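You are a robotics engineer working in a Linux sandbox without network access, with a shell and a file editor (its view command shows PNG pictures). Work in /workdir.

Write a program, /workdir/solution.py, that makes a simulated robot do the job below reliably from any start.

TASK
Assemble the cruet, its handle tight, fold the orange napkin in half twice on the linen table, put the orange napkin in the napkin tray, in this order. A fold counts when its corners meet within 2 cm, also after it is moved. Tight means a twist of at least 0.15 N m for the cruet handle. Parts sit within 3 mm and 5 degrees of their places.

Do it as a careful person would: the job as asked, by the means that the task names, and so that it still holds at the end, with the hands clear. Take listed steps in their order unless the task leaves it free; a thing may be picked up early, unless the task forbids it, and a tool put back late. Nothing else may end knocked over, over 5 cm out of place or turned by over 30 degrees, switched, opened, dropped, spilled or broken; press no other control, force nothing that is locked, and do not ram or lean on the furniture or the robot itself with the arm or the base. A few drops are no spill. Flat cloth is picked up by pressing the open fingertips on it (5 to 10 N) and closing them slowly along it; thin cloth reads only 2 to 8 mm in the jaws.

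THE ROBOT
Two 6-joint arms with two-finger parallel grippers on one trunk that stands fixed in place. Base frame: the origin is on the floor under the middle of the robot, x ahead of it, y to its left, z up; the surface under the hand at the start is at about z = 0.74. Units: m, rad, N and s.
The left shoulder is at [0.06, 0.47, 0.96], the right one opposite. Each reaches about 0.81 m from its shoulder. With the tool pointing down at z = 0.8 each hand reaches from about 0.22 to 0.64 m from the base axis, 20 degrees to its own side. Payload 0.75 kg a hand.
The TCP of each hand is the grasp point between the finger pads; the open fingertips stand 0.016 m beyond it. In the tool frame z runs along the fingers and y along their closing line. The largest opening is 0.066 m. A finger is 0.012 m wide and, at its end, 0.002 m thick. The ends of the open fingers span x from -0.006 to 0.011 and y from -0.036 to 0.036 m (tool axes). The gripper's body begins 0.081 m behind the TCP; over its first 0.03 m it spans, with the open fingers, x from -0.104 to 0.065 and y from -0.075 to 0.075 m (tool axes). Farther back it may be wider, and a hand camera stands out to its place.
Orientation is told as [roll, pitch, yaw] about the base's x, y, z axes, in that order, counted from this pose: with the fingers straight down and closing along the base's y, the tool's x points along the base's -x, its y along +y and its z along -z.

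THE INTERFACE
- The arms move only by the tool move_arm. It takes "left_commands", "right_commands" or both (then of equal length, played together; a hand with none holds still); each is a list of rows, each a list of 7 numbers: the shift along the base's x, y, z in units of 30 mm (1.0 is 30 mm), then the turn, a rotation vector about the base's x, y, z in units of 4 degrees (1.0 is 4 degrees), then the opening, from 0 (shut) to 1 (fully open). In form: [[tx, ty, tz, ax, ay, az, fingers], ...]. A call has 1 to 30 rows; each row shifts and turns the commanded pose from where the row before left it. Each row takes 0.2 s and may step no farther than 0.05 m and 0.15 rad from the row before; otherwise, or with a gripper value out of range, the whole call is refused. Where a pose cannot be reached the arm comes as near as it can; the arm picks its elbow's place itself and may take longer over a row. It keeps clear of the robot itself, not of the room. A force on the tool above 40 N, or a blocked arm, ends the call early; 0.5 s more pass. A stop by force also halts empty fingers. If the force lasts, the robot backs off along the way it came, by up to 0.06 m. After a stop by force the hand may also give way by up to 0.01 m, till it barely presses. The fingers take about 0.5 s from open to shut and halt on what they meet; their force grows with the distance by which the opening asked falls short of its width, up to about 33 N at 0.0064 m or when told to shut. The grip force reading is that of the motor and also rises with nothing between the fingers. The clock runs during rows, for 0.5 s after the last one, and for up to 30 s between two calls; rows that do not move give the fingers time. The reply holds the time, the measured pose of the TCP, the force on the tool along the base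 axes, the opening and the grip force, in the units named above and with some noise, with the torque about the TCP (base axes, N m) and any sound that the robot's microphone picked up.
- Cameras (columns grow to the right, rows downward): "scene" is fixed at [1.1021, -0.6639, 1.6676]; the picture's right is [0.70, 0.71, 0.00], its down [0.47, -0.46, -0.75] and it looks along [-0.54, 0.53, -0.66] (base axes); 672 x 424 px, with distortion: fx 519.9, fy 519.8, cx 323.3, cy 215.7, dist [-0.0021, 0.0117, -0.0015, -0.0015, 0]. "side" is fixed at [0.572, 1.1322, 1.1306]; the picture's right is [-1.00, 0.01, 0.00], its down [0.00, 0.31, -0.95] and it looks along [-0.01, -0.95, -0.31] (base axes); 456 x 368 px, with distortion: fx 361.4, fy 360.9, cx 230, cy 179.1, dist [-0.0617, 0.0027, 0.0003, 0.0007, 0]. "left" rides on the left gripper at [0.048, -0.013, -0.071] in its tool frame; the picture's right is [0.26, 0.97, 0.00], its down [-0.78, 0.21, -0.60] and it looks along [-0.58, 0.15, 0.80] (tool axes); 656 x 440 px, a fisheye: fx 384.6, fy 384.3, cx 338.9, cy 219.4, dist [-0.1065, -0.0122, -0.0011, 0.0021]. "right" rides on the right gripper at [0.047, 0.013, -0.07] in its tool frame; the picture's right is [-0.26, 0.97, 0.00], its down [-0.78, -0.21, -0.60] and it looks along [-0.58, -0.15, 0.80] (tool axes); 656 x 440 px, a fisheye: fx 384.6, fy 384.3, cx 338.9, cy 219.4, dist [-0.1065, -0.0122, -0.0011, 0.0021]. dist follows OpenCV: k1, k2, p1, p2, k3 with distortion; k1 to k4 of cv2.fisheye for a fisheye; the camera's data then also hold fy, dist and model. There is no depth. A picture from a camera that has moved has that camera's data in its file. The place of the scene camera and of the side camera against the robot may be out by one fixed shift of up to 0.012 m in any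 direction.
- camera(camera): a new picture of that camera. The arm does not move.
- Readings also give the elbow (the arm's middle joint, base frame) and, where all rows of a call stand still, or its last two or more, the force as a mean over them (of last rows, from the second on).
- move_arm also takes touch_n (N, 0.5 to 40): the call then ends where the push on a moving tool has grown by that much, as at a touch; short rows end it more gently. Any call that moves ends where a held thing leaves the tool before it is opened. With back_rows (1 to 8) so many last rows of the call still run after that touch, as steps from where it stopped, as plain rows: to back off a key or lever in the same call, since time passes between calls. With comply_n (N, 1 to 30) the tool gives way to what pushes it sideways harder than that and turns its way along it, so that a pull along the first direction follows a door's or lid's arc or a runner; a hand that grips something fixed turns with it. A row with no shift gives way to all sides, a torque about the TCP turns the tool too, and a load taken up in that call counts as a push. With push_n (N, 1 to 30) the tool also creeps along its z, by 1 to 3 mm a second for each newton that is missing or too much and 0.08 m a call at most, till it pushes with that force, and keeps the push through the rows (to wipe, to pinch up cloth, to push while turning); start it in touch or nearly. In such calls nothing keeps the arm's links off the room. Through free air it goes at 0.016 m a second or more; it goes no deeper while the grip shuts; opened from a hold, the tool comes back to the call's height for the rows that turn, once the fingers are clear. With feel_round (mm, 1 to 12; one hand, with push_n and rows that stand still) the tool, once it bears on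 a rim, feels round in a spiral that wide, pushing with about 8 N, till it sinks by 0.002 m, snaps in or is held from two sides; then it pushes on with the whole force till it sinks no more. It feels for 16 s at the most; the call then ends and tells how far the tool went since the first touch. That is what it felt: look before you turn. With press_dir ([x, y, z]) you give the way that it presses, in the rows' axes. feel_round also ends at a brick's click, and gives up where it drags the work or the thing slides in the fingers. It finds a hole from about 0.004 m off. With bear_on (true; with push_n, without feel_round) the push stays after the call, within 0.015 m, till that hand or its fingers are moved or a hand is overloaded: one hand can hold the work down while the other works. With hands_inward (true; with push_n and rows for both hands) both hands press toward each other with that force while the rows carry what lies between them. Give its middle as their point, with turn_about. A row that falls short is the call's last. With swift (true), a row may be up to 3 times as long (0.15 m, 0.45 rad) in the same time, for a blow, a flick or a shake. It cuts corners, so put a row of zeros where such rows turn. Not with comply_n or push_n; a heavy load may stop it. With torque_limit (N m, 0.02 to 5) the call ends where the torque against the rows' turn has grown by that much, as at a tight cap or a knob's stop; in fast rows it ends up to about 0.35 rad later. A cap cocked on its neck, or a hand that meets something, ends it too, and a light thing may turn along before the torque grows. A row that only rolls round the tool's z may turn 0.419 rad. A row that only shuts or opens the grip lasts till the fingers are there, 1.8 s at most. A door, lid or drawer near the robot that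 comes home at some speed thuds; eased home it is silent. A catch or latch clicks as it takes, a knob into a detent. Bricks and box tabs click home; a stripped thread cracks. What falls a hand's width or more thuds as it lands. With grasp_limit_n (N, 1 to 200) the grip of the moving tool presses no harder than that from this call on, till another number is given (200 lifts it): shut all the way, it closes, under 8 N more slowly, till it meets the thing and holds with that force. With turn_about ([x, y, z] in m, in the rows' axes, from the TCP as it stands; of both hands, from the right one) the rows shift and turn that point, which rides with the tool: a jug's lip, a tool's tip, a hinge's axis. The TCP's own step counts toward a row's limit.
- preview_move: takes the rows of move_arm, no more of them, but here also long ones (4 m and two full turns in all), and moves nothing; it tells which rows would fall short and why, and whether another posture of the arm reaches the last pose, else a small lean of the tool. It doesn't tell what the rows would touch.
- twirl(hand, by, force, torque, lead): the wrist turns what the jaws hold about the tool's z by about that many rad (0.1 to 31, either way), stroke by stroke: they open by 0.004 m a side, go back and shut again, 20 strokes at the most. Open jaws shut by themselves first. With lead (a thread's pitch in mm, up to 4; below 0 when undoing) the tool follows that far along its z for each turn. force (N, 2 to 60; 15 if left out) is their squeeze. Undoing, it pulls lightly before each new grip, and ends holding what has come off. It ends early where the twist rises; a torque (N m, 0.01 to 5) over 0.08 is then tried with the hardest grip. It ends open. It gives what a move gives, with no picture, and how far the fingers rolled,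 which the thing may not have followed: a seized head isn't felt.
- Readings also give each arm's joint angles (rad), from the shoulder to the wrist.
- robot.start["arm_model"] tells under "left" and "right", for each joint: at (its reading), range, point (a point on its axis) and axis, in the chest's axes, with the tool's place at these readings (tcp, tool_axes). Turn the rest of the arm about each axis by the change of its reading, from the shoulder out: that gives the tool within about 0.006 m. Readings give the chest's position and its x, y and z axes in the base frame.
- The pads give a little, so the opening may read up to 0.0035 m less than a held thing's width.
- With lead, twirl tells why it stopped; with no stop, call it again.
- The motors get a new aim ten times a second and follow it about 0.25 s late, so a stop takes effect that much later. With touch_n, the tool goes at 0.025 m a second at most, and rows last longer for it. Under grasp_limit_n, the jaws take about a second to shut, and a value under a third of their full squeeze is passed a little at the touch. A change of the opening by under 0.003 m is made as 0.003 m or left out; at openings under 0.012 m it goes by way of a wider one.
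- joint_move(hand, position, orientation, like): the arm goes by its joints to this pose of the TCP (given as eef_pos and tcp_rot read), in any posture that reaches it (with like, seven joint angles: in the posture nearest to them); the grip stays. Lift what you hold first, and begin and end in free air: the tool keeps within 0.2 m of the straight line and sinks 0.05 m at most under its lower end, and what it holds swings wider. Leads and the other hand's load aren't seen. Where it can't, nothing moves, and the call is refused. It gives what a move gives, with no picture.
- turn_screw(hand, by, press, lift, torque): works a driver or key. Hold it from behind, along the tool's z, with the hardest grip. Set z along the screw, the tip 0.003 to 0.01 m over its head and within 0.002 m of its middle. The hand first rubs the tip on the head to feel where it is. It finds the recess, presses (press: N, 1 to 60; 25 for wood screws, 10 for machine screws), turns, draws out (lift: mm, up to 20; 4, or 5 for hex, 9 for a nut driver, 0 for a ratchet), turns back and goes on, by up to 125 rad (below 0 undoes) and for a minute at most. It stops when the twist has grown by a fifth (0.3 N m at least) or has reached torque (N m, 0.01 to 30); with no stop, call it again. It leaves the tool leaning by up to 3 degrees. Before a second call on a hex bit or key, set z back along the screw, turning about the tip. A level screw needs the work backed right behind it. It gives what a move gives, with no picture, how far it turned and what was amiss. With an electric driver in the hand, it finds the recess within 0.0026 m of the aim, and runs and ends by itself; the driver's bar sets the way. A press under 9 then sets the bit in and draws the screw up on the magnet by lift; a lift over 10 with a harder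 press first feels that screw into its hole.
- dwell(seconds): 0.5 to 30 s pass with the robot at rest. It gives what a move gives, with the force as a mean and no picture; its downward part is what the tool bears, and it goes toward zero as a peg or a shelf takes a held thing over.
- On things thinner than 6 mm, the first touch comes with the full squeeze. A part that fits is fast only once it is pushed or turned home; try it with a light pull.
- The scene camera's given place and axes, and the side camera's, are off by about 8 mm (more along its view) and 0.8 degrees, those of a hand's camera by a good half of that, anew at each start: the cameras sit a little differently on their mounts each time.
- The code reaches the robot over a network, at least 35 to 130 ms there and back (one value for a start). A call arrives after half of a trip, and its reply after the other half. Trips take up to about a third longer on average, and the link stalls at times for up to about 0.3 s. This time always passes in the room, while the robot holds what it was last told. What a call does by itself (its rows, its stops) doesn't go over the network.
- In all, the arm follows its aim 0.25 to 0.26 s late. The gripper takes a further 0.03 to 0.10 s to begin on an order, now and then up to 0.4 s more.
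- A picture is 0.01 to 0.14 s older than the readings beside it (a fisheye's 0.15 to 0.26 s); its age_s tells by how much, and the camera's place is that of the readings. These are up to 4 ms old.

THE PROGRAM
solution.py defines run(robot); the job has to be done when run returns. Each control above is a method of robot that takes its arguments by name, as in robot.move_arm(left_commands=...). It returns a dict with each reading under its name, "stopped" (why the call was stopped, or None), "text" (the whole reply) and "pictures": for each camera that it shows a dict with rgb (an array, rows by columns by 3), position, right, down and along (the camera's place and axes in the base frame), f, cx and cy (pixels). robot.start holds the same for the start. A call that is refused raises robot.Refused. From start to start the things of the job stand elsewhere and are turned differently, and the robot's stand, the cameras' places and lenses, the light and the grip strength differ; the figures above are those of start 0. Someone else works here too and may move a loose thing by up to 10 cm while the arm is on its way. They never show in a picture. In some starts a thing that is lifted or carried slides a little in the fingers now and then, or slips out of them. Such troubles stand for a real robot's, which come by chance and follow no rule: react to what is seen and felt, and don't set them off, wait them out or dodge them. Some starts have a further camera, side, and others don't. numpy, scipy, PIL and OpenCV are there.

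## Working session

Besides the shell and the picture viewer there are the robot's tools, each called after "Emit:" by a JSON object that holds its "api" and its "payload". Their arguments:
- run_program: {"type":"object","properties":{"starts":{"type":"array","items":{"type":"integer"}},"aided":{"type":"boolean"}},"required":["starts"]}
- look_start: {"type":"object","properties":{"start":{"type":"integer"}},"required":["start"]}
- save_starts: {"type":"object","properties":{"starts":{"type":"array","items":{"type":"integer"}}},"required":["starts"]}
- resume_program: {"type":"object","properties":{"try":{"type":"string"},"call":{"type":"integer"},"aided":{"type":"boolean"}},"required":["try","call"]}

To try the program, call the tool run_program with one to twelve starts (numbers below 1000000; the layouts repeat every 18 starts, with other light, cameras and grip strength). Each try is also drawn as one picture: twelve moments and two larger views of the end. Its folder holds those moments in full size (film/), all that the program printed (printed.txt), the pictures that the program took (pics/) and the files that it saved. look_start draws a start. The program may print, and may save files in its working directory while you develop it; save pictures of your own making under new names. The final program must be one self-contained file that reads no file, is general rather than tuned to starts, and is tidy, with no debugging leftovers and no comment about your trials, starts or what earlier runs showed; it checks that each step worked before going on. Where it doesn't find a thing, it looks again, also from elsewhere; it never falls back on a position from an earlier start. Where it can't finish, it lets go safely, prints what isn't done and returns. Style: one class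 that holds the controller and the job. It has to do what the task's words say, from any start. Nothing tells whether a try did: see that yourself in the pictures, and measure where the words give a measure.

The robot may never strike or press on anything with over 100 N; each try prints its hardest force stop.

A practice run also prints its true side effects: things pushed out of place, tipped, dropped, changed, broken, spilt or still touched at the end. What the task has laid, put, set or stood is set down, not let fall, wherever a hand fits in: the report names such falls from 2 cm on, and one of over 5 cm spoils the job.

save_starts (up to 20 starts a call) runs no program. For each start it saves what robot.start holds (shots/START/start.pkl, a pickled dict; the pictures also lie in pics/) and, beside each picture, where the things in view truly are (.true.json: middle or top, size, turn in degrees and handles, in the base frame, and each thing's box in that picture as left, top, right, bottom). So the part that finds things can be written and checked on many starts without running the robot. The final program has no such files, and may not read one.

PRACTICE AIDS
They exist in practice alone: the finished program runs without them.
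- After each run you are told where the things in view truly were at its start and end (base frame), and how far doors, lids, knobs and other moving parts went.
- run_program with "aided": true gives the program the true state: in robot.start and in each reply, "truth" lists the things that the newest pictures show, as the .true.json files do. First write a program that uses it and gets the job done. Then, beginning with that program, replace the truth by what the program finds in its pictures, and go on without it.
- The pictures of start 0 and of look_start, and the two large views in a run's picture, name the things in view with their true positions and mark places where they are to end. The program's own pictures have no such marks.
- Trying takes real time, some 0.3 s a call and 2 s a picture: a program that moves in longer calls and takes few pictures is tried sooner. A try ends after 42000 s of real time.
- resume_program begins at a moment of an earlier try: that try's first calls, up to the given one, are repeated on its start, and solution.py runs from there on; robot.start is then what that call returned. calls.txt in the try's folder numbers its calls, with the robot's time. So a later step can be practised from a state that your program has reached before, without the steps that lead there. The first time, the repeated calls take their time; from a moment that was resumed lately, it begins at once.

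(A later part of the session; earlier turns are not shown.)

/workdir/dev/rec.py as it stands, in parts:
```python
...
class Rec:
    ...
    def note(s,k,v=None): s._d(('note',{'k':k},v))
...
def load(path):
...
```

View /workdir/tmp/a.png

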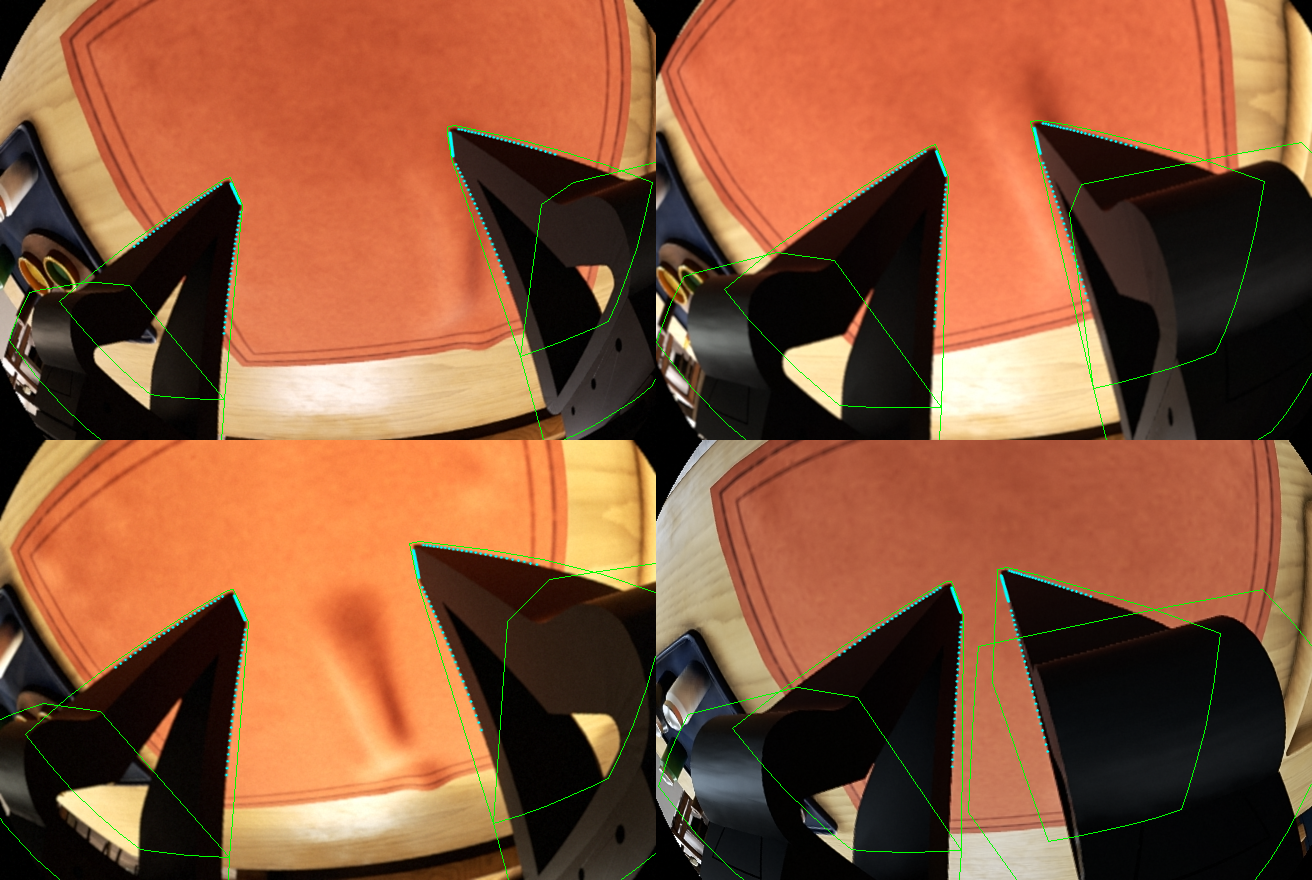

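```bash
cd /workdir
cat > tmp/an7.py <<'E'
import sys; sys.path[:0]=['/workdir/dev','/workdir']
from rec import *; from kin import *
import cv2
np.set_printoptions(precision=3,suppress=True,linewidth=200,sign=' ')
im=np.full((900,1400,3),255,np.uint8)
for st in (0,4,8,11):
    L=load(f'runs/003_start{st}'); s0=L[0][2]; K=Kin(s0,'right')
    p=np.array(s0['right_eef_pos']); R=rot(s0['right_tcp_rot']); D=[]; qp=K.at
    for name,kw,r in L:
        if name!='move_arm' or 'right_commands' not in kw: continue
        for row in kw['right_commands']:
            p=p+np.array(row[:3])*0.03; R=Ro.from_rotvec(np.radians(4)*np.array(row[3:6])).as_matrix()@R
        qr=np.array(r['right_joint angles'])[J]; qc=K.ik(p,R,qr); Jm=K.fk(qr,True)[2]
        D.append([qr-qc,Jm.T@np.r_[r['right_wrist_force'],r['right_wrist_torque']],qr-qp]); qp=qr
    D=np.array(D)
    for j in range(6):
        e,t,dq=D[-60:,:,j].T; c=np.polyfit(e,t,1); e2,t2,dq2=D[:,:,j].T
        print(st,j,'kp',c.round(2),'res mrad',(np.std(t-np.polyval(c,e))/c[0]*1000).round(1),'all',(np.std(t2-np.polyval(c,e2))/c[0]*1000).round(1),'tau+ ',np.round([np.median(t2[dq2>.001]),np.std(t2[dq2>.001])],2),'tau-',np.round([np.median(t2[dq2<-.001]),np.std(t2[dq2<-.001])],2), 'e+-',np.round([np.median(e[dq>.001]),np.median(e[dq<-.001])],4))
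E
python3 tmp/an7.py 2>/dev/null
```

```text
0 0 kp [44.19 -0.01] res mrad 5.1 all 9.0 tau+  [-0.34  0.3 ] tau- [ 0.29  0.56] e+- [-0.005  0.007]
0 1 kp [ 11.13   0.21] res mrad 97.0 all 94.6 tau+  [ 0.86  0.87] tau- [-0.08  0.82] e+- [-0.002  0.023]
0 2 kp [333.87  -2.49] res mrad 2.6 all 9.2 tau+  [-2.68  1.16] tau- [ 3.69  0.84] e+- [-0.     0.016]
0 3 kp [9284.06  -25.71] res mrad 0.0 all 8.0 tau+  [ 0.11  0.24] tau- [-0.2   0.16] e+- [ nan  nan]
0 4 kp [-499.73   -2.96] res mrad -2.3 all -11.9 tau+  [ 1.72  1.29] tau- [-1.23  1.48] e+- [-0.007 -0.004]
0 5 kp [19.62 -0.06] res mrad 1.6 all 7.6 tau+  [-0.11  0.04] tau- [ 0.1   0.03] e+- [-0.004  0.008]
4 0 kp [ 36.56   0.06] res mrad 6.0 all 9.2 tau+  [-0.15  0.24] tau- [ 0.18  0.48] e+- [-0.007  0.003]
4 1 kp [ 6.53  0.26] res mrad 143.9 all 135.6 tau+  [ 0.73  0.84] tau- [-0.05  0.64] e+- [-0.003  0.021]
4 2 kp [281.03  -2.13] res mrad 3.7 all 9.3 tau+  [-2.47  1.08] tau- [ 3.06  1.02] e+- [-0.001  0.017]
4 3 kp [9886.73  -46.66] res mrad 0.0 all 10.0 tau+  [ 0.09  0.21] tau- [-0.07  0.17] e+- [ nan  nan]
4 4 kp [-292.49   -1.93] res mrad -4.1 all -13.0 tau+  [ 1.1   1.13] tau- [-1.11  1.42] e+- [-0.009 -0.004]
4 5 kp [ 20.38   0.09] res mrad 1.3 all 10.2 tau+  [-0.12  0.04] tau- [ 0.08  0.02] e+- [-0.01  -0.001]
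8 0 kp [48.64 -0.07] res mrad 4.6 all 8.6 tau+  [-0.2   0.27] tau- [ 0.26  0.49] e+- [-0.002  0.006]
8 1 kp [ 7.68  0.26] res mrad 135.5 all 130.9 tau+  [ 0.78  1.1 ] tau- [ 0.    0.65] e+- [-0.009  0.015]
8 2 kp [318.37  -4.38] res mrad 2.4 all 8.9 tau+  [-2.79  1.25] tau- [ 3.2   0.92] e+- [ 0.005  0.022]
8 3 kp [ 12608.94     67.61] res mrad 0.0 all 7.5 tau+  [ 0.15  0.25] tau- [-0.11  0.14] e+- [ nan  nan]
8 4 kp [-380.61   -3.25] res mrad -3.1 all -12.5 tau+  [ 1.58  1.27] tau- [-0.91  1.36] e+- [-0.01  -0.006]
8 5 kp [24.59 -0.1 ] res mrad 1.1 all 6.7 tau+  [-0.14  0.05] tau- [ 0.12  0.04] e+- [-0.003  0.009]
11 0 kp [49.05 -0.01] res mrad 4.7 all 8.0 tau+  [-0.28  0.33] tau- [ 0.28  0.47] e+- [-0.005  0.007]
11 1 kp [ 5.81  0.28] res mrad 194.7 all 191.8 tau+  [ 0.96  1.06] tau- [-0.04  0.75] e+- [-0.004  0.022]
11 2 kp [287.5   -2.13] res mrad 2.8 all 9.8 tau+  [-2.97  1.53] tau- [ 3.7   1.46] e+- [-0.002  0.019]
11 3 kp [ 13078.44     29.23] res mrad 0.0 all 6.6 tau+  [ 0.07  0.29] tau- [-0.15  0.17] e+- [ nan  nan]
11 4 kp [-420.33   -2.84] res mrad -2.6 all -11.7 tau+  [ 1.38  1.36] tau- [-1.26  1.47] e+- [-0.009 -0.004]
11 5 kp [23.84 -0.06] res mrad 1.3 all 5.4 tau+  [-0.13  0.03] tau- [ 0.12  0.05] e+- [-0.004  0.007]
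```

```bash
cd /workdir; cat > solution.py <<'E'
import numpy as np, os, pickle, time, sys
sys.path.insert(0,'/workdir/dev')
from rec import Rec
from kin import *
def run(robot):
    robot=Rec(robot); sys.stdout=open('out.txt','w',buffering=1)
    H=('left','right')
    cmd={h:[np.array(robot.start[h+'_eef_pos']),Ro.from_euler('xyz',robot.start[h+'_tcp_rot'])] for h in H}
    def go(T,g=1,extra=1,step=.025,**k):
        n=1
        for h,(p,q) in T.items():
            n=int(max(n,np.ceil(np.linalg.norm(p-cmd[h][0])/step),np.ceil((q*cmd[h][1].inv()).magnitude()/0.12)))
        n=min(n,29)
        for h,(p,q) in T.items():
            d=np.array(p)-cmd[h][0]; w=(q*cmd[h][1].inv()).as_rotvec()
            k[h+'_commands']=[list(d/n/0.03)+list(np.degrees(w)/n/4)+[g]]*n+[[0]*6+[g]]*extra; cmd[h]=[np.array(p),q]
        return robot.move_arm(**k)
    rs=np.random.RandomState(int(robot.start['right_eef_pos'][0]*1e4))
    for i in range(70):
        T={}
        for h,s in zip(H,(1,-1)):
            if i%2==0:
                while True:
                    p=np.array([rs.uniform(.22,.68),s*rs.uniform(.17,.5),rs.uniform(.87 if s<0 else .83,.93)]); d=p[:2]-[.06,.47*s]; r=np.linalg.norm(d)
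                    if .28<r<.67: break
                t=max(0,(r-.54)*5)+rs.uniform(0,.15)*rs.randint(2)
                q=Ro.from_rotvec(np.array([d[1],-d[0],0])/r*t)*Ro.from_rotvec([0,0,rs.uniform(-1.5,1.5)])
            else: p=cmd[h][0]+rs.uniform(-1,1,3)*.015; q=cmd[h][1]
            T[h]=(p,q)
        r=go(T,step=.025 if i%2==0 else .005)
        if r['stopped']: print(i,r['stopped'])
    robot.note('end')
    I=Ro.identity()
    def sh(l,r): print(l,r['t'],r['stopped'],r['right_eef_pos'],r['right_tcp_rot'],r['right_wrist_force'],r.get('right_mean force'),[x for x in r['text'].split('\n') if not x.startswith(('left','right','chest','t:'))])
    sh('a',go({'right':(np.array([.4,-.3,.93]),I),'left':(np.array([.4,.3,.93]),I)}))
    r=robot.preview_move(right_commands=[[0,0,0,0,0,0,1]]); print({k:v for k,v in r.items() if k!='truth'})
    r=robot.preview_move(right_commands=[[10,0,0,0,0,0,1]]); print({k:v for k,v in r.items() if k!='truth'})
    for p in ([.4,-.3,.93],[.4,-.3,.92],[.45,-.55,.9],[.45,-.55,.80],[.452,-.55,.80]):
        try: sh(('jm',p),robot.joint_move(hand='right',position=p,orientation=[0,0,0]))
        except robot.Refused as e: print(e)
    for tn in (2,4,8):
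        sh('down',robot.move_arm(right_commands=[[0,0,-.25,0,0,0,.3]]*3))
        sh(('touch',tn),robot.move_arm(right_commands=[[0,0,-.1,0,0,0,.3]]*25,touch_n=tn))
        sh('hold',robot.move_arm(right_commands=[[0,0,0,0,0,0,.3]]*3))
        sh('up30',robot.move_arm(right_commands=[[0,0,.25,0,0,0,.3]]*4))
        sh('jm',robot.joint_move(hand='right',position=[.45,-.55,.80],orientation=[0,0,0]))
    for i in range(16): sh(('dn',800-5*i-5),robot.move_arm(right_commands=[[0,0,-5/30,0,0,0,.3]]+[[0,0,0,0,0,0,.3]]*3))
    sh('up',robot.move_arm(right_commands=[[0,0,.25,0,0,0,.3]]*4))
    sh('push',robot.move_arm(right_commands=[[0,0,0,0,0,0,.3]]*10,push_n=7))
    sh('hold',robot.move_arm(right_commands=[[0,0,0,0,0,0,.3]]*3))
    sh('up30',robot.move_arm(right_commands=[[0,0,.25,0,0,0,.3]]*4))
    sh('up30',robot.move_arm(right_commands=[[0,0,.25,0,0,0,.3]]*4))
E
```

```text
(no output)
```

Emit:
{"api": "run_program", "payload": {"starts": [1,2]}}

```text
start 1: the program ran to its end; ended at 251 s after 114 calls; force stops 2, the hardest at 40 N; side effects: none; picture: runs/004_start1/film.png
truly, at the start (base frame, m): salt pot middle [0.355, -0.272, 0.775], turned -90.0 degrees; pepper pot middle [0.355, -0.342, 0.775], turned -90.0 degrees; oregano pot middle [0.433, -0.45, 0.775], turned -90.0 degrees; mustard pot middle [0.352, -0.418, 0.775], turned -90.0 degrees; cruet column middle [0.5, -0.45, 0.771], turned -90.0 degrees; cruet handle middle [0.55, -0.42, 0.764], turned -90.0 degrees; orange napkin middle [0.421, -0.033, 0.741], its own corners [[0.259, 0.16, 0.741], [0.232, -0.195, 0.741], [0.582, -0.221, 0.741], [0.609, 0.124, 0.741]], 98% lying open; linen table top [0.545, -0.02, 0.74], turned -90.0 degrees; napkin tray top [0.445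, 0.32, 0.745], turned -90.0 degrees; cruet tray middle [0.445, -0.36, 0.746], turned -90.0 degrees; cruet stand middle [0.489, -0.324, 0.783], turned -90.0 degrees; napkin tray middle [0.445, 0.32, 0.755], turned -90.0 degrees
truly, at the end (base frame, m): salt pot middle [0.355, -0.272, 0.775], turned -90.0 degrees; pepper pot middle [0.355, -0.342, 0.775], turned -90.0 degrees; oregano pot middle [0.433, -0.45, 0.775], turned -90.0 degrees; mustard pot middle [0.352, -0.418, 0.775], turned -90.0 degrees; cruet column middle [0.5, -0.45, 0.771], turned -90.0 degrees; cruet handle middle [0.55, -0.42, 0.764], turned -90.0 degrees; orange napkin middle [0.421, -0.033, 0.741], its own corners [[0.259, 0.16, 0.741], [0.232, -0.195, 0.741], [0.582, -0.221, 0.741], [0.609, 0.124, 0.741]], 98% lying open; linen table top [0.545, -0.02, 0.74], turned -90.0 degrees; napkin tray top [0.445, 0.32, 0.745], turned -90.0 degrees; napkin tray middle [0.445, 0.32, 0.755], turned -90.0 degrees; cruet tray middle [0.445, -0.36, 0.746], turned -90.0 degrees; cruet stand middle [0.489, -0.324, 0.783], turned -90.0 degrees
truly, parts that move: lazy susan turntable turns from 0 (shut) to 360 (open) degrees: -0 at the start, -0 to -0 on the way, -0 at the end

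start 2: the program ran to its end; ended at 241 s after 114 calls; force stops 2, the hardest at 40 N; side effects: none; picture: runs/004_start2/film.png
truly, at the start (base frame, m): salt pot middle [0.355, -0.272, 0.775], turned -90.0 degrees; pepper pot middle [0.355, -0.342, 0.775], turned -90.0 degrees; oregano pot middle [0.433, -0.45, 0.775], turned -90.0 degrees; mustard pot middle [0.352, -0.418, 0.775], turned -90.0 degrees; cruet column middle [0.5, -0.45, 0.771], turned -90.0 degrees; cruet handle middle [0.55, -0.42, 0.764], turned -90.0 degrees; orange napkin middle [0.46, -0.042, 0.741], its own corners [[0.285, 0.139, 0.741], [0.283, -0.217, 0.741], [0.634, -0.219, 0.741], [0.637, 0.128, 0.741]], 97% lying open; linen table top [0.545, -0.02, 0.74], turned -90.0 degrees; napkin tray top [0.445, 0.32, 0.745], turned -90.0 degrees; cruet tray middle [0.445, -0.36, 0.746], turned -90.0 degrees; cruet stand middle [0.489, -0.324, 0.783], turned -90.0 degrees; napkin tray middle [0.445, 0.32, 0.755], turned -90.0 degrees
truly, at the end (base frame, m): salt pot middle [0.355, -0.272, 0.775], turned -90.0 degrees; pepper pot middle [0.355, -0.342, 0.775], turned -90.0 degrees; oregano pot middle [0.433, -0.45, 0.775], turned -90.0 degrees; mustard pot middle [0.352, -0.418, 0.775], turned -90.0 degrees; cruet column middle [0.5, -0.45, 0.771], turned -90.0 degrees; cruet handle middle [0.55, -0.42, 0.764], turned -90.0 degrees; orange napkin middle [0.46, -0.042, 0.741], its own corners [[0.285, 0.139, 0.741], [0.283, -0.217, 0.741], [0.634, -0.219, 0.741], [0.637, 0.128, 0.741]], 97% lying open; linen table top [0.545, -0.02, 0.74], turned -90.0 degrees; napkin tray top [0.445, 0.32, 0.745], turned -90.0 degrees; cruet tray middle [0.445, -0.36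, 0.746], turned -90.0 degrees; napkin tray middle [0.445, 0.32, 0.755], turned -90.0 degrees; cruet stand middle [0.489, -0.324, 0.783], turned -90.0 degrees
```

```bash
cd /workdir; cat runs/004_start1/out.txt
```

```text
a 194.3 None [0.4006, -0.2954, 0.9227] [-0.009, 0.001, 0.0] [10.1, 4.7, -1.7] None []
{'stopped': None, 'text': 'every row is in reach', 'every row is in reach': '', 'pictures': {}}
{'stopped': None, 'text': 'right hand would fall short: row 1 (row 1: the arm is stretched; short by 0.086 m and 0.0 rad; no clear posture reaches the last pose from here)', 'right hand would fall short': 'row 1 (row 1: the arm is stretched; short by 0.086 m and 0.0 rad; no clear posture reaches the last pose from here)', 'pictures': {}}
('jm', [0.4, -0.3, 0.93]) 195.4 None [0.3984, -0.299, 0.9223] [-0.01, 0.017, 0.0] [4.6, 2.8, 0.1] None []
('jm', [0.4, -0.3, 0.92]) 196.3 None [0.3986, -0.299, 0.9179] [-0.007, 0.009, 0.0] [1.0, 2.1, 4.1] None []
('jm', [0.45, -0.55, 0.9]) 197.9 None [0.4437, -0.5477, 0.8931] [0.003, 0.025, -0.006] [-8.8, 1.9, 0.5] None []
('jm', [0.45, -0.55, 0.8]) 199.0 None [0.4488, -0.5484, 0.7985] [0.002, 0.01, -0.003] [1.7, -0.1, 3.7] None []
('jm', [0.452, -0.55, 0.8]) 199.8 None [0.448, -0.5483, 0.7963] [0.002, 0.014, -0.004] [-3.3, 1.6, 2.5] None []
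down 201.1 None [0.4506, -0.5485, 0.7759] [0.002, 0.005, -0.002] [1.2, -0.2, 3.2] None []
('touch', 2) 203.4 stopped in row 9 (right hand): the force on the tool changed by as much as was asked; the commanded pose now lies on the row's line, as far along as the tool got [0.4502, -0.5483, 0.7564] [0.004, 0.005, -0.004] [-3.7, 1.0, 0.7] None ["stopped in row 9 (right hand): the force on the tool changed by as much as was asked; the commanded pose now lies on the row's line, as far along as the tool got"]
hold 204.6 None [0.4502, -0.5483, 0.7564] [0.004, 0.005, -0.004] [-2.5, 0.7, 1.2] [-3.31, 0.75, 0.74] []
up30 206.1 None [0.4456, -0.5475, 0.7785] [0.009, 0.028, -0.003] [-0.5, 1.3, -5.8] None []
jm 206.9 None [0.4449, -0.5479, 0.7876] [0.005, 0.028, 0.0] [7.0, -1.5, -4.3] None []
down 208.1 None [0.4485, -0.5487, 0.774] [0.0, 0.007, 0.0] [2.3, 0.1, 3.9] None []
('touch', 4) 210.5 stopped in row 9 (right hand): the force on the tool changed by as much as was asked; the commanded pose now lies on the row's line, as far along as the tool got [0.4482, -0.5485, 0.7564] [0.002, 0.009, 0.0] [-4.1, 1.1, 2.3] None ["stopped in row 9 (right hand): the force on the tool changed by as much as was asked; the commanded pose now lies on the row's line, as far along as the tool got"]
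hold 211.7 None [0.4482, -0.5485, 0.7564] [0.002, 0.009, 0.0] [-3.2, 1.1, 0.6] [-3.24, 0.79, 1.18] []
up30 213.1 None [0.444, -0.5475, 0.7793] [0.005, 0.028, -0.002] [0.2, -0.2, -6.2] None []
jm 214.0 None [0.4415, -0.5466, 0.7857] [0.01, 0.04, -0.002] [0.7, 0.8, -5.4] None []
down 215.2 None [0.4474, -0.5484, 0.7749] [0.002, 0.012, 0.002] [-0.6, 0.1, 3.2] None []
('touch', 8) 217.7 stopped in row 9 (right hand): the force on the tool changed by as much as was asked; the commanded pose now lies on the row's line, as far along as the tool got [0.4484, -0.5484, 0.7562] [0.002, 0.009, 0.002] [-2.1, 1.0, 0.3] None ["stopped in row 9 (right hand): the force on the tool changed by as much as was asked; the commanded pose now lies on the row's line, as far along as the tool got"]
hold 218.9 None [0.4484, -0.5484, 0.7562] [0.002, 0.009, 0.002] [-3.9, 1.3, 1.9] [-3.43, 0.75, 1.46] []
up30 220.3 None [0.4445, -0.5475, 0.7798] [0.005, 0.026, 0.0] [0.9, 1.0, -5.5] None []
jm 221.2 None [0.4425, -0.5478, 0.7866] [0.004, 0.035, 0.003] [3.7, -0.4, -6.4] None []
('dn', 795) 222.6 None [0.4433, -0.5479, 0.7863] [0.004, 0.03, 0.004] [-1.9, 0.1, -0.9] [-0.83, -0.15, -1.45] []
('dn', 790) 224.0 None [0.4464, -0.5489, 0.7863] [0.0, 0.016, 0.004] [-2.1, 0.3, 2.3] [-1.64, 0.12, 2.71] []
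('dn', 785) 225.4 None [0.4471, -0.5489, 0.782] [0.0, 0.014, 0.005] [-1.9, 0.7, 3.7] [-1.39, 0.32, 3.74] []
('dn', 780) 226.9 None [0.4476, -0.5489, 0.7779] [0.0, 0.012, 0.006] [0.6, -0.5, 3.1] [-0.15, -0.19, 3.26] []
('dn', 775) 228.3 None [0.4479, -0.549, 0.7723] [-0.002, 0.012, 0.006] [-1.0, -0.4, 3.5] [-0.58, -0.13, 3.49] []
('dn', 770) 229.7 None [0.448, -0.5491, 0.768] [-0.002, 0.011, 0.006] [0.9, -0.9, 3.4] [1.0, -0.59, 3.61] []
('dn', 765) 231.1 None [0.4485, -0.5491, 0.7627] [-0.002, 0.011, 0.004] [1.0, -0.5, 3.2] [1.39, -0.87, 3.51] []
('dn', 760) 232.6 None [0.4484, -0.5492, 0.7581] [-0.002, 0.009, 0.003] [1.9, -1.1, 3.5] [1.28, -0.68, 3.61] []
('dn', 755) 234.0 None [0.4485, -0.5494, 0.7563] [-0.002, 0.009, 0.003] [-1.7, -0.2, 9.1] [-1.54, -0.33, 9.43] []
('dn', 750) 235.4 None [0.4487, -0.5495, 0.7559] [-0.002, 0.009, 0.003] [-5.8, 0.2, 20.7] [-5.89, 0.19, 21.77] []
('dn', 745) 236.8 None [0.4485, -0.5496, 0.7555] [-0.004, 0.007, 0.003] [-11.4, 2.3, 30.4] [-10.88, 1.78, 30.41] []
('dn', 740) 237.9 stopped in row 3 (right hand): the force on the tool passed its limit at 40 N (the readings are from after the stop); the commanded pose is now the measured one [0.4483, -0.5492, 0.7563] [-0.002, 0.01, 0.003] [-4.4, 0.1, 4.0] [-14.38, 1.91, 36.36] ['stops so far: 1, the hardest at 40 N', 'stopped in row 3 (right hand): the force on the tool passed its limit at 40 N (the readings are from after the stop); the commanded pose is now the measured one']
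('dn', 735) 239.3 None [0.4484, -0.5493, 0.7561] [-0.002, 0.009, 0.003] [-7.1, 2.4, 11.1] [-5.82, 1.45, 10.87] ['stops so far: 1, the hardest at 40 N']
('dn', 730) 240.8 None [0.4486, -0.5494, 0.7558] [-0.002, 0.009, 0.005] [-10.3, 2.3, 22.4] [-10.41, 2.48, 21.63] ['stops so far: 1, the hardest at 40 N']
('dn', 725) 242.2 None [0.4486, -0.5497, 0.7555] [-0.002, 0.007, 0.005] [-14.1, 2.5, 30.8] [-14.36, 2.38, 30.07] ['stops so far: 1, the hardest at 40 N']
('dn', 720) 243.2 stopped in row 3 (right hand): the force on the tool passed its limit at 40 N (the readings are from after the stop); the commanded pose is now the measured one [0.4485, -0.5494, 0.7562] [0.0, 0.009, 0.003] [-5.2, 1.2, 3.8] [-17.66, 2.95, 36.99] ['stops so far: 2, the hardest at 40 N', 'stopped in row 3 (right hand): the force on the tool passed its limit at 40 N (the readings are from after the stop); the commanded pose is now the measured one']
up 244.6 None [0.444, -0.5483, 0.7777] [0.005, 0.03, 0.004] [-1.2, 1.1, -6.0] None ['stops so far: 2, the hardest at 40 N']
push 247.3 None [0.4484, -0.5493, 0.7564] [0.0, 0.011, 0.004] [-7.4, 1.4, 4.8] [-4.95, 1.2, 1.56] ['stops so far: 2, the hardest at 40 N']
hold 248.5 None [0.4484, -0.5493, 0.7564] [0.0, 0.011, 0.004] [-7.8, 2.0, 4.8] [-7.3, 1.9, 4.26] ['stops so far: 2, the hardest at 40 N']
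up30 249.9 None [0.4442, -0.5485, 0.7752] [0.005, 0.03, 0.004] [-1.8, 1.2, -5.6] None ['stops so far: 2, the hardest at 40 N']
up30 251.3 None [0.4446, -0.5488, 0.8056] [0.005, 0.031, 0.003] [-1.0, -0.7, -6.6] None ['stops so far: 2, the hardest at 40 N']
```

```bash
cd /workdir
cat > tmp/an8.py <<'E'
import sys; sys.path[:0]=['/workdir/dev','/workdir']
from rec import *; from kin import *
from scipy.optimize import least_squares
np.set_printoptions(precision=1,suppress=True,linewidth=200,sign=' ')
def full(K,q):
    R=np.eye(3); t=np.zeros(3); A=[];P=[]; Rs=Ro.from_rotvec(K.ax*(q-K.at)[:,None]).as_matrix()
    for i in range(6):
        A.append(R@K.ax[i]); P.append(R@K.pt[i]+t); t=t+R@(K.pt[i]-Rs[i]@K.pt[i]); R=R@Rs[i]
    return np.array(A),np.array(P),R@K.tcp+t,R@K.R
D=[]
for k,run in enumerate(['004_start1','004_start2','003_start0','003_start4','003_start8','003_start11']):
  for h in ('right','left')[:2 if k<2 else 1]:
    L=load('runs/'+run); s0=L[0][2]; K=Kin(s0,h)
    p=np.array(s0[h+'_eef_pos']); R=rot(s0[h+'_tcp_rot']); qp=K.at
    for name,kw,r in L:
        if name=='note': break
        if name!='move_arm' or h+'_commands' not in kw: continue
        qr=np.array(r[h+'_joint angles'])[J]; path=[(p,R)]
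        for row in kw[h+'_commands']:
            p=p+np.array(row[:3])*0.03; R=Ro.from_rotvec(np.radians(4)*np.array(row[3:6])).as_matrix()@R
            if any(row[:6]): path.append((p,R))
        qc=K.ik(p,R,qr); last=qc-K.ik(*path[max(0,len(path)-3)],qr); A,P,t,RR=full(K,qr)
        D.append(dict(g=k*2+(h=='left'),e=qr-qc,dq=qr-qp,last=last,A=A,P=P,t=t,R=RR)); qp=qr
A,P,t,R,e,dq,last,g=[np.array([d[k] for d in D]) for k in 'A P t R e dq last g'.split()]
def lev(X,j): return np.einsum('ij,ij->i',np.cross(X-P[:,j],[0,0,-1]),A[:,j])
for j in range(6):
    ok=(abs(dq[:,j])>.008)&(dq[:,j]*last[:,j]>0)&((abs(last[:,j])>.03)|(abs(dq).max(1)<.1)); s=np.sign(dq[:,j])
    def f(x):
        H=t+R@np.array([-.02,0,-.12]); T=lev(H,j)
        if j in (1,2): T=T+x[4]*lev(P[:,4],j)
        if j==1: T=T+x[5]*lev(P[:,2],j)
        return (x[0]*T-s*(x[1]+x[2]*abs(T))+x[6:][g]-e[:,j]*1000)[ok]
    sol=least_squares(lambda x:np.r_[f(x),x[[0,2,3]]*.001,x[4:6]-1,x[6:]*.01],np.r_[0,5,0,0,1,1,np.zeros(12)],loss='soft_l1'); r=f(sol.x)
    print(j,ok.sum(),'x',np.round(sol.x[:6],2).tolist(),'off',sol.x[6:][np.unique(g)],'rms',r.std().round(1),'med',np.median(abs(r)).round(1),'band/g',np.array([np.median((r*s[ok])[g[ok]==k]) for k in np.unique(g)]), 'small',np.median((r*s[ok])[abs(dq[ok]).max(1)<.1]).round(1))
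E
python3 tmp/an8.py
```

```text
0 236 x [0.0, 3.79, -0.0, 0.0, 1.0, 1.0] off [ 6.8 -5.6 -4.2 -1.4  1.1 -1.5  3.2  2.4] rms 6.4 med 3.6 band/g [-0.9  0.9  0.6 -1.   0.2 -0.  -0.8  0.3] small 1.0
1 247 x [23.7, -10.79, 9.88, 0.0, 5.89, -3.86] off [-48.9 -45.1 -55.1 -71.2 -49.4 -49.6 -55.8 -49. ] rms 9.5 med 5.1 band/g [ 0.2 -3.2  1.5 -0.2  0.   0.1  1.6 -0.9] small -0.3
2 333 x [256.7, 2.44, 149.25, -0.0, -0.9, 1.0] off [ -6.2 -35.6   0.8  -0.1  -3.8  -4.    2.1  -3.9] rms 14.3 med 5.6 band/g [ 0.8 -8.9 -0.8 -0.6  0.1  0.4  1.6  1.6] small 0.0
3 59 x [-545.9, -6.46, 674.63, -0.0, 1.0, 1.0] off [ 1.1 28.9  4.2 17.8  2.1 -1.2 -2.  -1.2] rms 17.3 med 5.3 band/g [-8.2 -0.  -8.2 -9.5  2.2  2.7  0.9  1. ] small -5.3
4 247 x [-370.6, 4.52, -0.51, 0.0, 1.0, 1.0] off [  7.6  37.8  17.4  24.    5.7   7.9   5.3   7. ] rms 17.0 med 10.8 band/g [-1.3 -1.   3.1  1.6 -0.5 -2.3 -0.   0. ] small -0.3
5 338 x [1454.83, 0.25, 97.63, -0.0, 1.0, 1.0] off [ 10.2 -20.6  -5.8  -9.2   3.1  -3.1   5.5   4.5] rms 13.2 med 6.7 band/g [-1.7 -1.2  2.4 -3.3  0.4  0.9  0.7  3.5] small 0.2
```

```bash
cd /workdir; cat > tmp/an9.py <<'E'
import sys; sys.path[:0]=['/workdir/dev','/workdir']
from rec import *; from kin import *
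L=load('runs/004_start1'); s0=L[0][2]; rows={}
for h in ('right','left'):
    K=Kin(s0,h); p=np.array(s0[h+'_eef_pos']); R=rot(s0[h+'_tcp_rot']); qp=K.at
    for i,(name,kw,r) in enumerate(L[:30]):
        if name!='move_arm': continue
        qr=np.array(r[h+'_joint angles'])[J]
        for row in kw[h+'_commands']:
            p=p+np.array(row[:3])*0.03; R=Ro.from_rotvec(np.radians(4)*np.array(row[3:6])).as_matrix()@R
        qc=K.ik(p,R,qr)
        rows.setdefault(i,[]).append('r%.2f '%np.hypot(p[0]-.06,abs(p[1])-.47)+' '.join('%4d%s'%(1000*a,'+' if b>.002 else '-' if b<-.002 else ' ') for a,b in zip(qr-qc,qr-qp))+' dp'+' '.join('%3d'%x for x in (r[h+'_eef_pos']-p)*1000)); qp=qr
        if h=='left': rows[i].append(str([x for x in r['text'].split('\n') if not x.startswith(('left','right','chest','t:'))])[:200])
for k,v in rows.items(): print(k,' | '.join(v))
E
python3 tmp/an9.py
```

```text
1 r0.48    7-   -3+   14-  -16-    2-    9+ dp -4   0  -2 | r0.54   -9-    8+  -20+   23+   50-   -9- dp -4   0   2 | []
2 r0.48    3+   -1+   16-  -16     1+   10+ dp -4  -1  -4 | r0.55  -10    12+  -32-   23    55+  -10  dp -4   0   2 | []
3 r0.59   -7+   -2+   19-   17+   -1-   -7- dp -4  -2  -6 | r0.45   -5+   -1-    3+    2-    1-   -1+ dp -1   1   0 | []
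4 r0.59   -2     0+   15-   17     1+   -9- dp -5   0  -6 | r0.45    5-   -9    18-    3+    3+    2- dp -6  -2  -1 | []
5 r0.44    0+   15-    5+  -10-   -7+   -3+ dp  0  -2  -8 | r0.59   -2+  -11+   14-    8     0+    3- dp -2   2   2 | []
6 r0.44    0+   11     6+  -10    -3-    2+ dp  0  -2  -6 | r0.61   -7+  -10+   17-    6-   -1+   -5+ dp -1   3   0 | []
7 r0.45   -3-    3+    1-   17+   13+   -6- dp -3   0  -1 | r0.38    1-   -6-   -3+    8+   11-   -1- dp -1  -1   3 | []
8 r0.46  -10     3+    8-   17     8+  -14  dp -2  -3  -3 | r0.40  -10+  -27+   15-    9     9+  -11+ dp -3   4   6 | []
9 r0.66    0-    7+   11-  -18-    2-   15+ dp -2  -3  -9 | r0.58    7-  -13+   13-  -10-    4+    0+ dp -4  -1   2 | []
10 r0.66    2+    7+    1-  -26-    0-   25+ dp  0  -2  -5 | r0.56    3    15-   -6+  -10     9-    1+ dp -1   0  -7 | []
11 r0.54   -8-   39-  -26+   21+   29+   -8- dp -1   0 -13 | r0.47  -13+   15-  -20+   23+   20+  -15- dp  2   1  -1 | []
12 r0.54  -11+   35    -8-   21-   24+  -20  dp -4  -2 -16 | r0.47  -14    11    -5-   24    22+  -16  dp -1   3  -3 | []
13 r0.60   -7+   -3+   25-    8-   -6-  -15+ dp -3  -3  -7 | r0.45    2+   12-  -20+  -29-   25-   18+ dp  2   1   0 | []
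14 r0.59    1-   31-    0+    4+   -5-   -7- dp -1   1 -19 | r0.46    1+   -5    -4-  -28    22+   18+ dp  0   4   3 | []
15 r0.49    0-   26-   -5+   17+   12+   -4- dp -1   3 -11 | r0.50   -6-   -1+  -17-   28+   38+  -26- dp -2  -1   4 | []
16 r0.49    0-    8    -7+   17    14-   -4- dp -1   3  -2 | r0.51  -16+    0+  -16-   31    34+  -33+ dp  0   3   4 | []
17 r0.37    8+   12-   -4+  -12-    7-   16+ dp -1   0  -3 | r0.35  -19+   -9-  -13+   11-   27-  -32+ dp  4   2   5 | []
18 r0.38    3+   -8+   15-  -13     6-   12+ dp -5  -3  -1 | r0.34  -19+  -12-  -16+   11    31-  -29+ dp  4   1   7 | []
19 r0.40   18-   -8+   16-  -17-    5+   20+ dp -7   2  -1 | r0.36    1+    0-  -11-  -30-   38+   12+ dp  2   5   3 | []
20 r0.42   15-   -9+   18-  -19     5+   28- dp -6   2  -1 | r0.35    7     4-  -35+  -31    48-   17  dp  3   0   6 | []
21 r0.56    5-   -9+   34-    7+  -14+    6- dp -5   4  -5 | r0.51   -3-   31+  -70-   17+   80+  -10- dp  1  -2   4 | []
22 r0.57    1    -6+   28-    7   -10+    0- dp -4   2  -5 | r0.53   -2-   30+  -70-   17    79+   -9- dp  0  -2   3 | []
23 r0.35    0+    4-   18+    0-   -9-    5+ dp -2  -3  -6 | r0.57   -2+   10-  -24-   -5-   19-   -8+ dp  1   2   0 | []
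24 r0.34    7-    8-   -5+   -1     0+   10- dp  0   2  -1 | r0.59   -4+    6+  -16-   -4    15+   -8+ dp  1   3   1 | []
25 r0.34   10-  -20+   17+  -12-    7-   11+ dp -6   1   2 | r0.61   -4-   36-  -56+   33+   58-  -27- dp  1  -2  -5 | []
26 r0.35   12-  -15+   19-  -13     1-   24- dp -6   2   0 | r0.61    0-   29   -44-   33+   58+  -25- dp -1  -4  -5 | []
27 r0.36    3+  -14+   14-  -16-   11+   17+ dp -2  -6   1 | r0.44   -5+   11-  -23+    9-   16-  -17+ dp  4   0   0 | []
28 r0.37    3+   -8+   11-  -19-    8-   21+ dp -1  -5   0 | r0.45   -9+  -12+   -2-   12    18   -20+ dp  0   2   6 | []
29 r0.51    2-   -2+   14-   -3+   -1+   10- dp -3   0  -2 | r0.48  -20+    4+  -28-   28+   45+  -25- dp  2   3   5 | []
```

```bash
cd /workdir; python3 - <<'E'
s=open('tmp/an8.py').read()
s=s[:s.index("for j in range(6):\n    ok=")]
s=s.replace("p=np.array(s0[h+'_eef_pos']);","print(run,h,s0[h+'_eef_pos'],s0[h+'_tcp_rot']); p=np.array(s0[h+'_eef_pos']);")
s+='''
Ji=np.linalg.inv(np.concatenate([np.cross(A,t[:,None]-P),A],2).transpose(0,2,1))
ok=(abs(dq)>.008)&(dq*last>0)&((abs(last)>.03)|(abs(dq).max(1)<.1)[:,None]); s=np.sign(dq)
def f(x,all=False):
    o=x[24:].reshape(12,6)[g]; ee=e*1000-np.einsum('nij,nj->ni',Ji,np.c_[o[:,:3],np.einsum('nij,nj->ni',R,o[:,3:])])
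    H=t+R@np.array([x[18],0,x[19]]); T=np.array([lev(H,j) for j in range(6)]).T
    for j in (1,2): T[:,j]+=x[20]*lev(P[:,4],j)
    T[:,1]+=x[21]*lev(P[:,2],1)
    r=x[:6]*T-s*(x[6:12]+x[12:18]*abs(T))-ee
    return r if all else r[ok]
x0=np.zeros(24+72); x0[18:22]=[-.02,-.12,1,1]
sol=least_squares(lambda x:np.r_[f(x),(x-x0)*np.r_[[.003]*18,100,100,1,1,1,1,[.1]*72]],x0,loss='soft_l1'); x=sol.x; r=f(x,1)
print(x[:18].reshape(3,6),x[18:22].round(4).tolist()); print(x[24:].reshape(12,6)[np.unique(g)])
sm=abs(dq).max(1)<.1
for j in range(6): print(j,r[ok[:,j],j].std().round(1),np.median(abs(r[ok[:,j],j])).round(1),np.array([np.median((r*s)[ok[:,j]&(g==k),j]) for k in np.unique(g)]),np.median((r*s)[ok[:,j]&sm,j]).round(1),np.median((r*s)[ok[:,j]&~sm,j]).round(1))
'''
open('tmp/an8b.py','w').write(s)
E
python3 tmp/an8b.py 2>/dev/null
```

```text
004_start1 right [0.3133, -0.3439, 1.0604] [-0.009, 0.018, 0.002]
004_start1 left [0.3506, 0.0384, 1.0166] [0.021, 0.015, -0.005]
004_start2 right [0.329, -0.2586, 1.0629] [-0.014, 0.016, 0.0]
004_start2 left [0.3511, 0.0346, 0.9842] [0.023, 0.014, -0.005]
003_start0 right [0.3473, -0.3224, 0.9815] [-0.01, 0.018, 0.002]
003_start4 right [0.3377, -0.323, 0.9903] [-0.01, 0.018, 0.002]
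003_start8 right [0.4103, -0.4335, 1.0547] [0.0, 0.023, 0.002]
003_start11 right [0.3778, -0.3934, 0.9892] [-0.005, 0.021, 0.004]
[[  0.   26.2  18.4  62.7  40.4 -12.4]
 [  4.5   1.1   0.1   3.3   2.4   5.7]
 [  0.   15.4  28.1  58.5  18.3   2.9]] [0.0047, -0.107, 0.3251, 1.2423]
[[  0.3   2.7   5.9  -7.3 -15.9   4.4]
 [  5.   -1.6  14.   23.1 -13.    4.7]
 [ -1.3  -0.    6.9 -13.1 -12.    2.6]
 [ -2.9  -2.1  13.5  23.8  -9.4   2.3]
 [  1.1   0.9   6.5  -8.2 -17.1   1.9]
 [  1.    0.7   6.2 -11.6 -13.6   0.6]
 [  0.2  -0.6   6.8   0.7 -19.8   0.5]
 [  1.2   0.4   5.3  -2.7 -17.4   2.8]]
0 3.2 2.0 [-0.2 -0.2  0.4  0.1  0.5 -0.1 -0.4 -0.1] 0.3 -0.4
1 5.1 3.0 [ 0.2  0.3  0.6  0.  -0.4 -0.9  0.7 -1.3] 0.3 -0.2
2 7.7 3.7 [-0.7  0.3 -1.5  2.7 -0.1 -0.5  0.4  0.9] 0.5 -0.6
3 4.9 2.5 [ 1.7 -1.9  1.9 -3.4 -1.1 -1.7  1.6  1.2] -0.1 -0.0
4 5.7 3.7 [-0.6 -0.3 -0.1  0.5  1.   0.2 -0.9 -0. ] 0.3 -0.2
5 5.1 3.2 [-1.2 -1.   0.1 -1.2  0.3 -0.5  2.   2.2] -1.3 0.4
```

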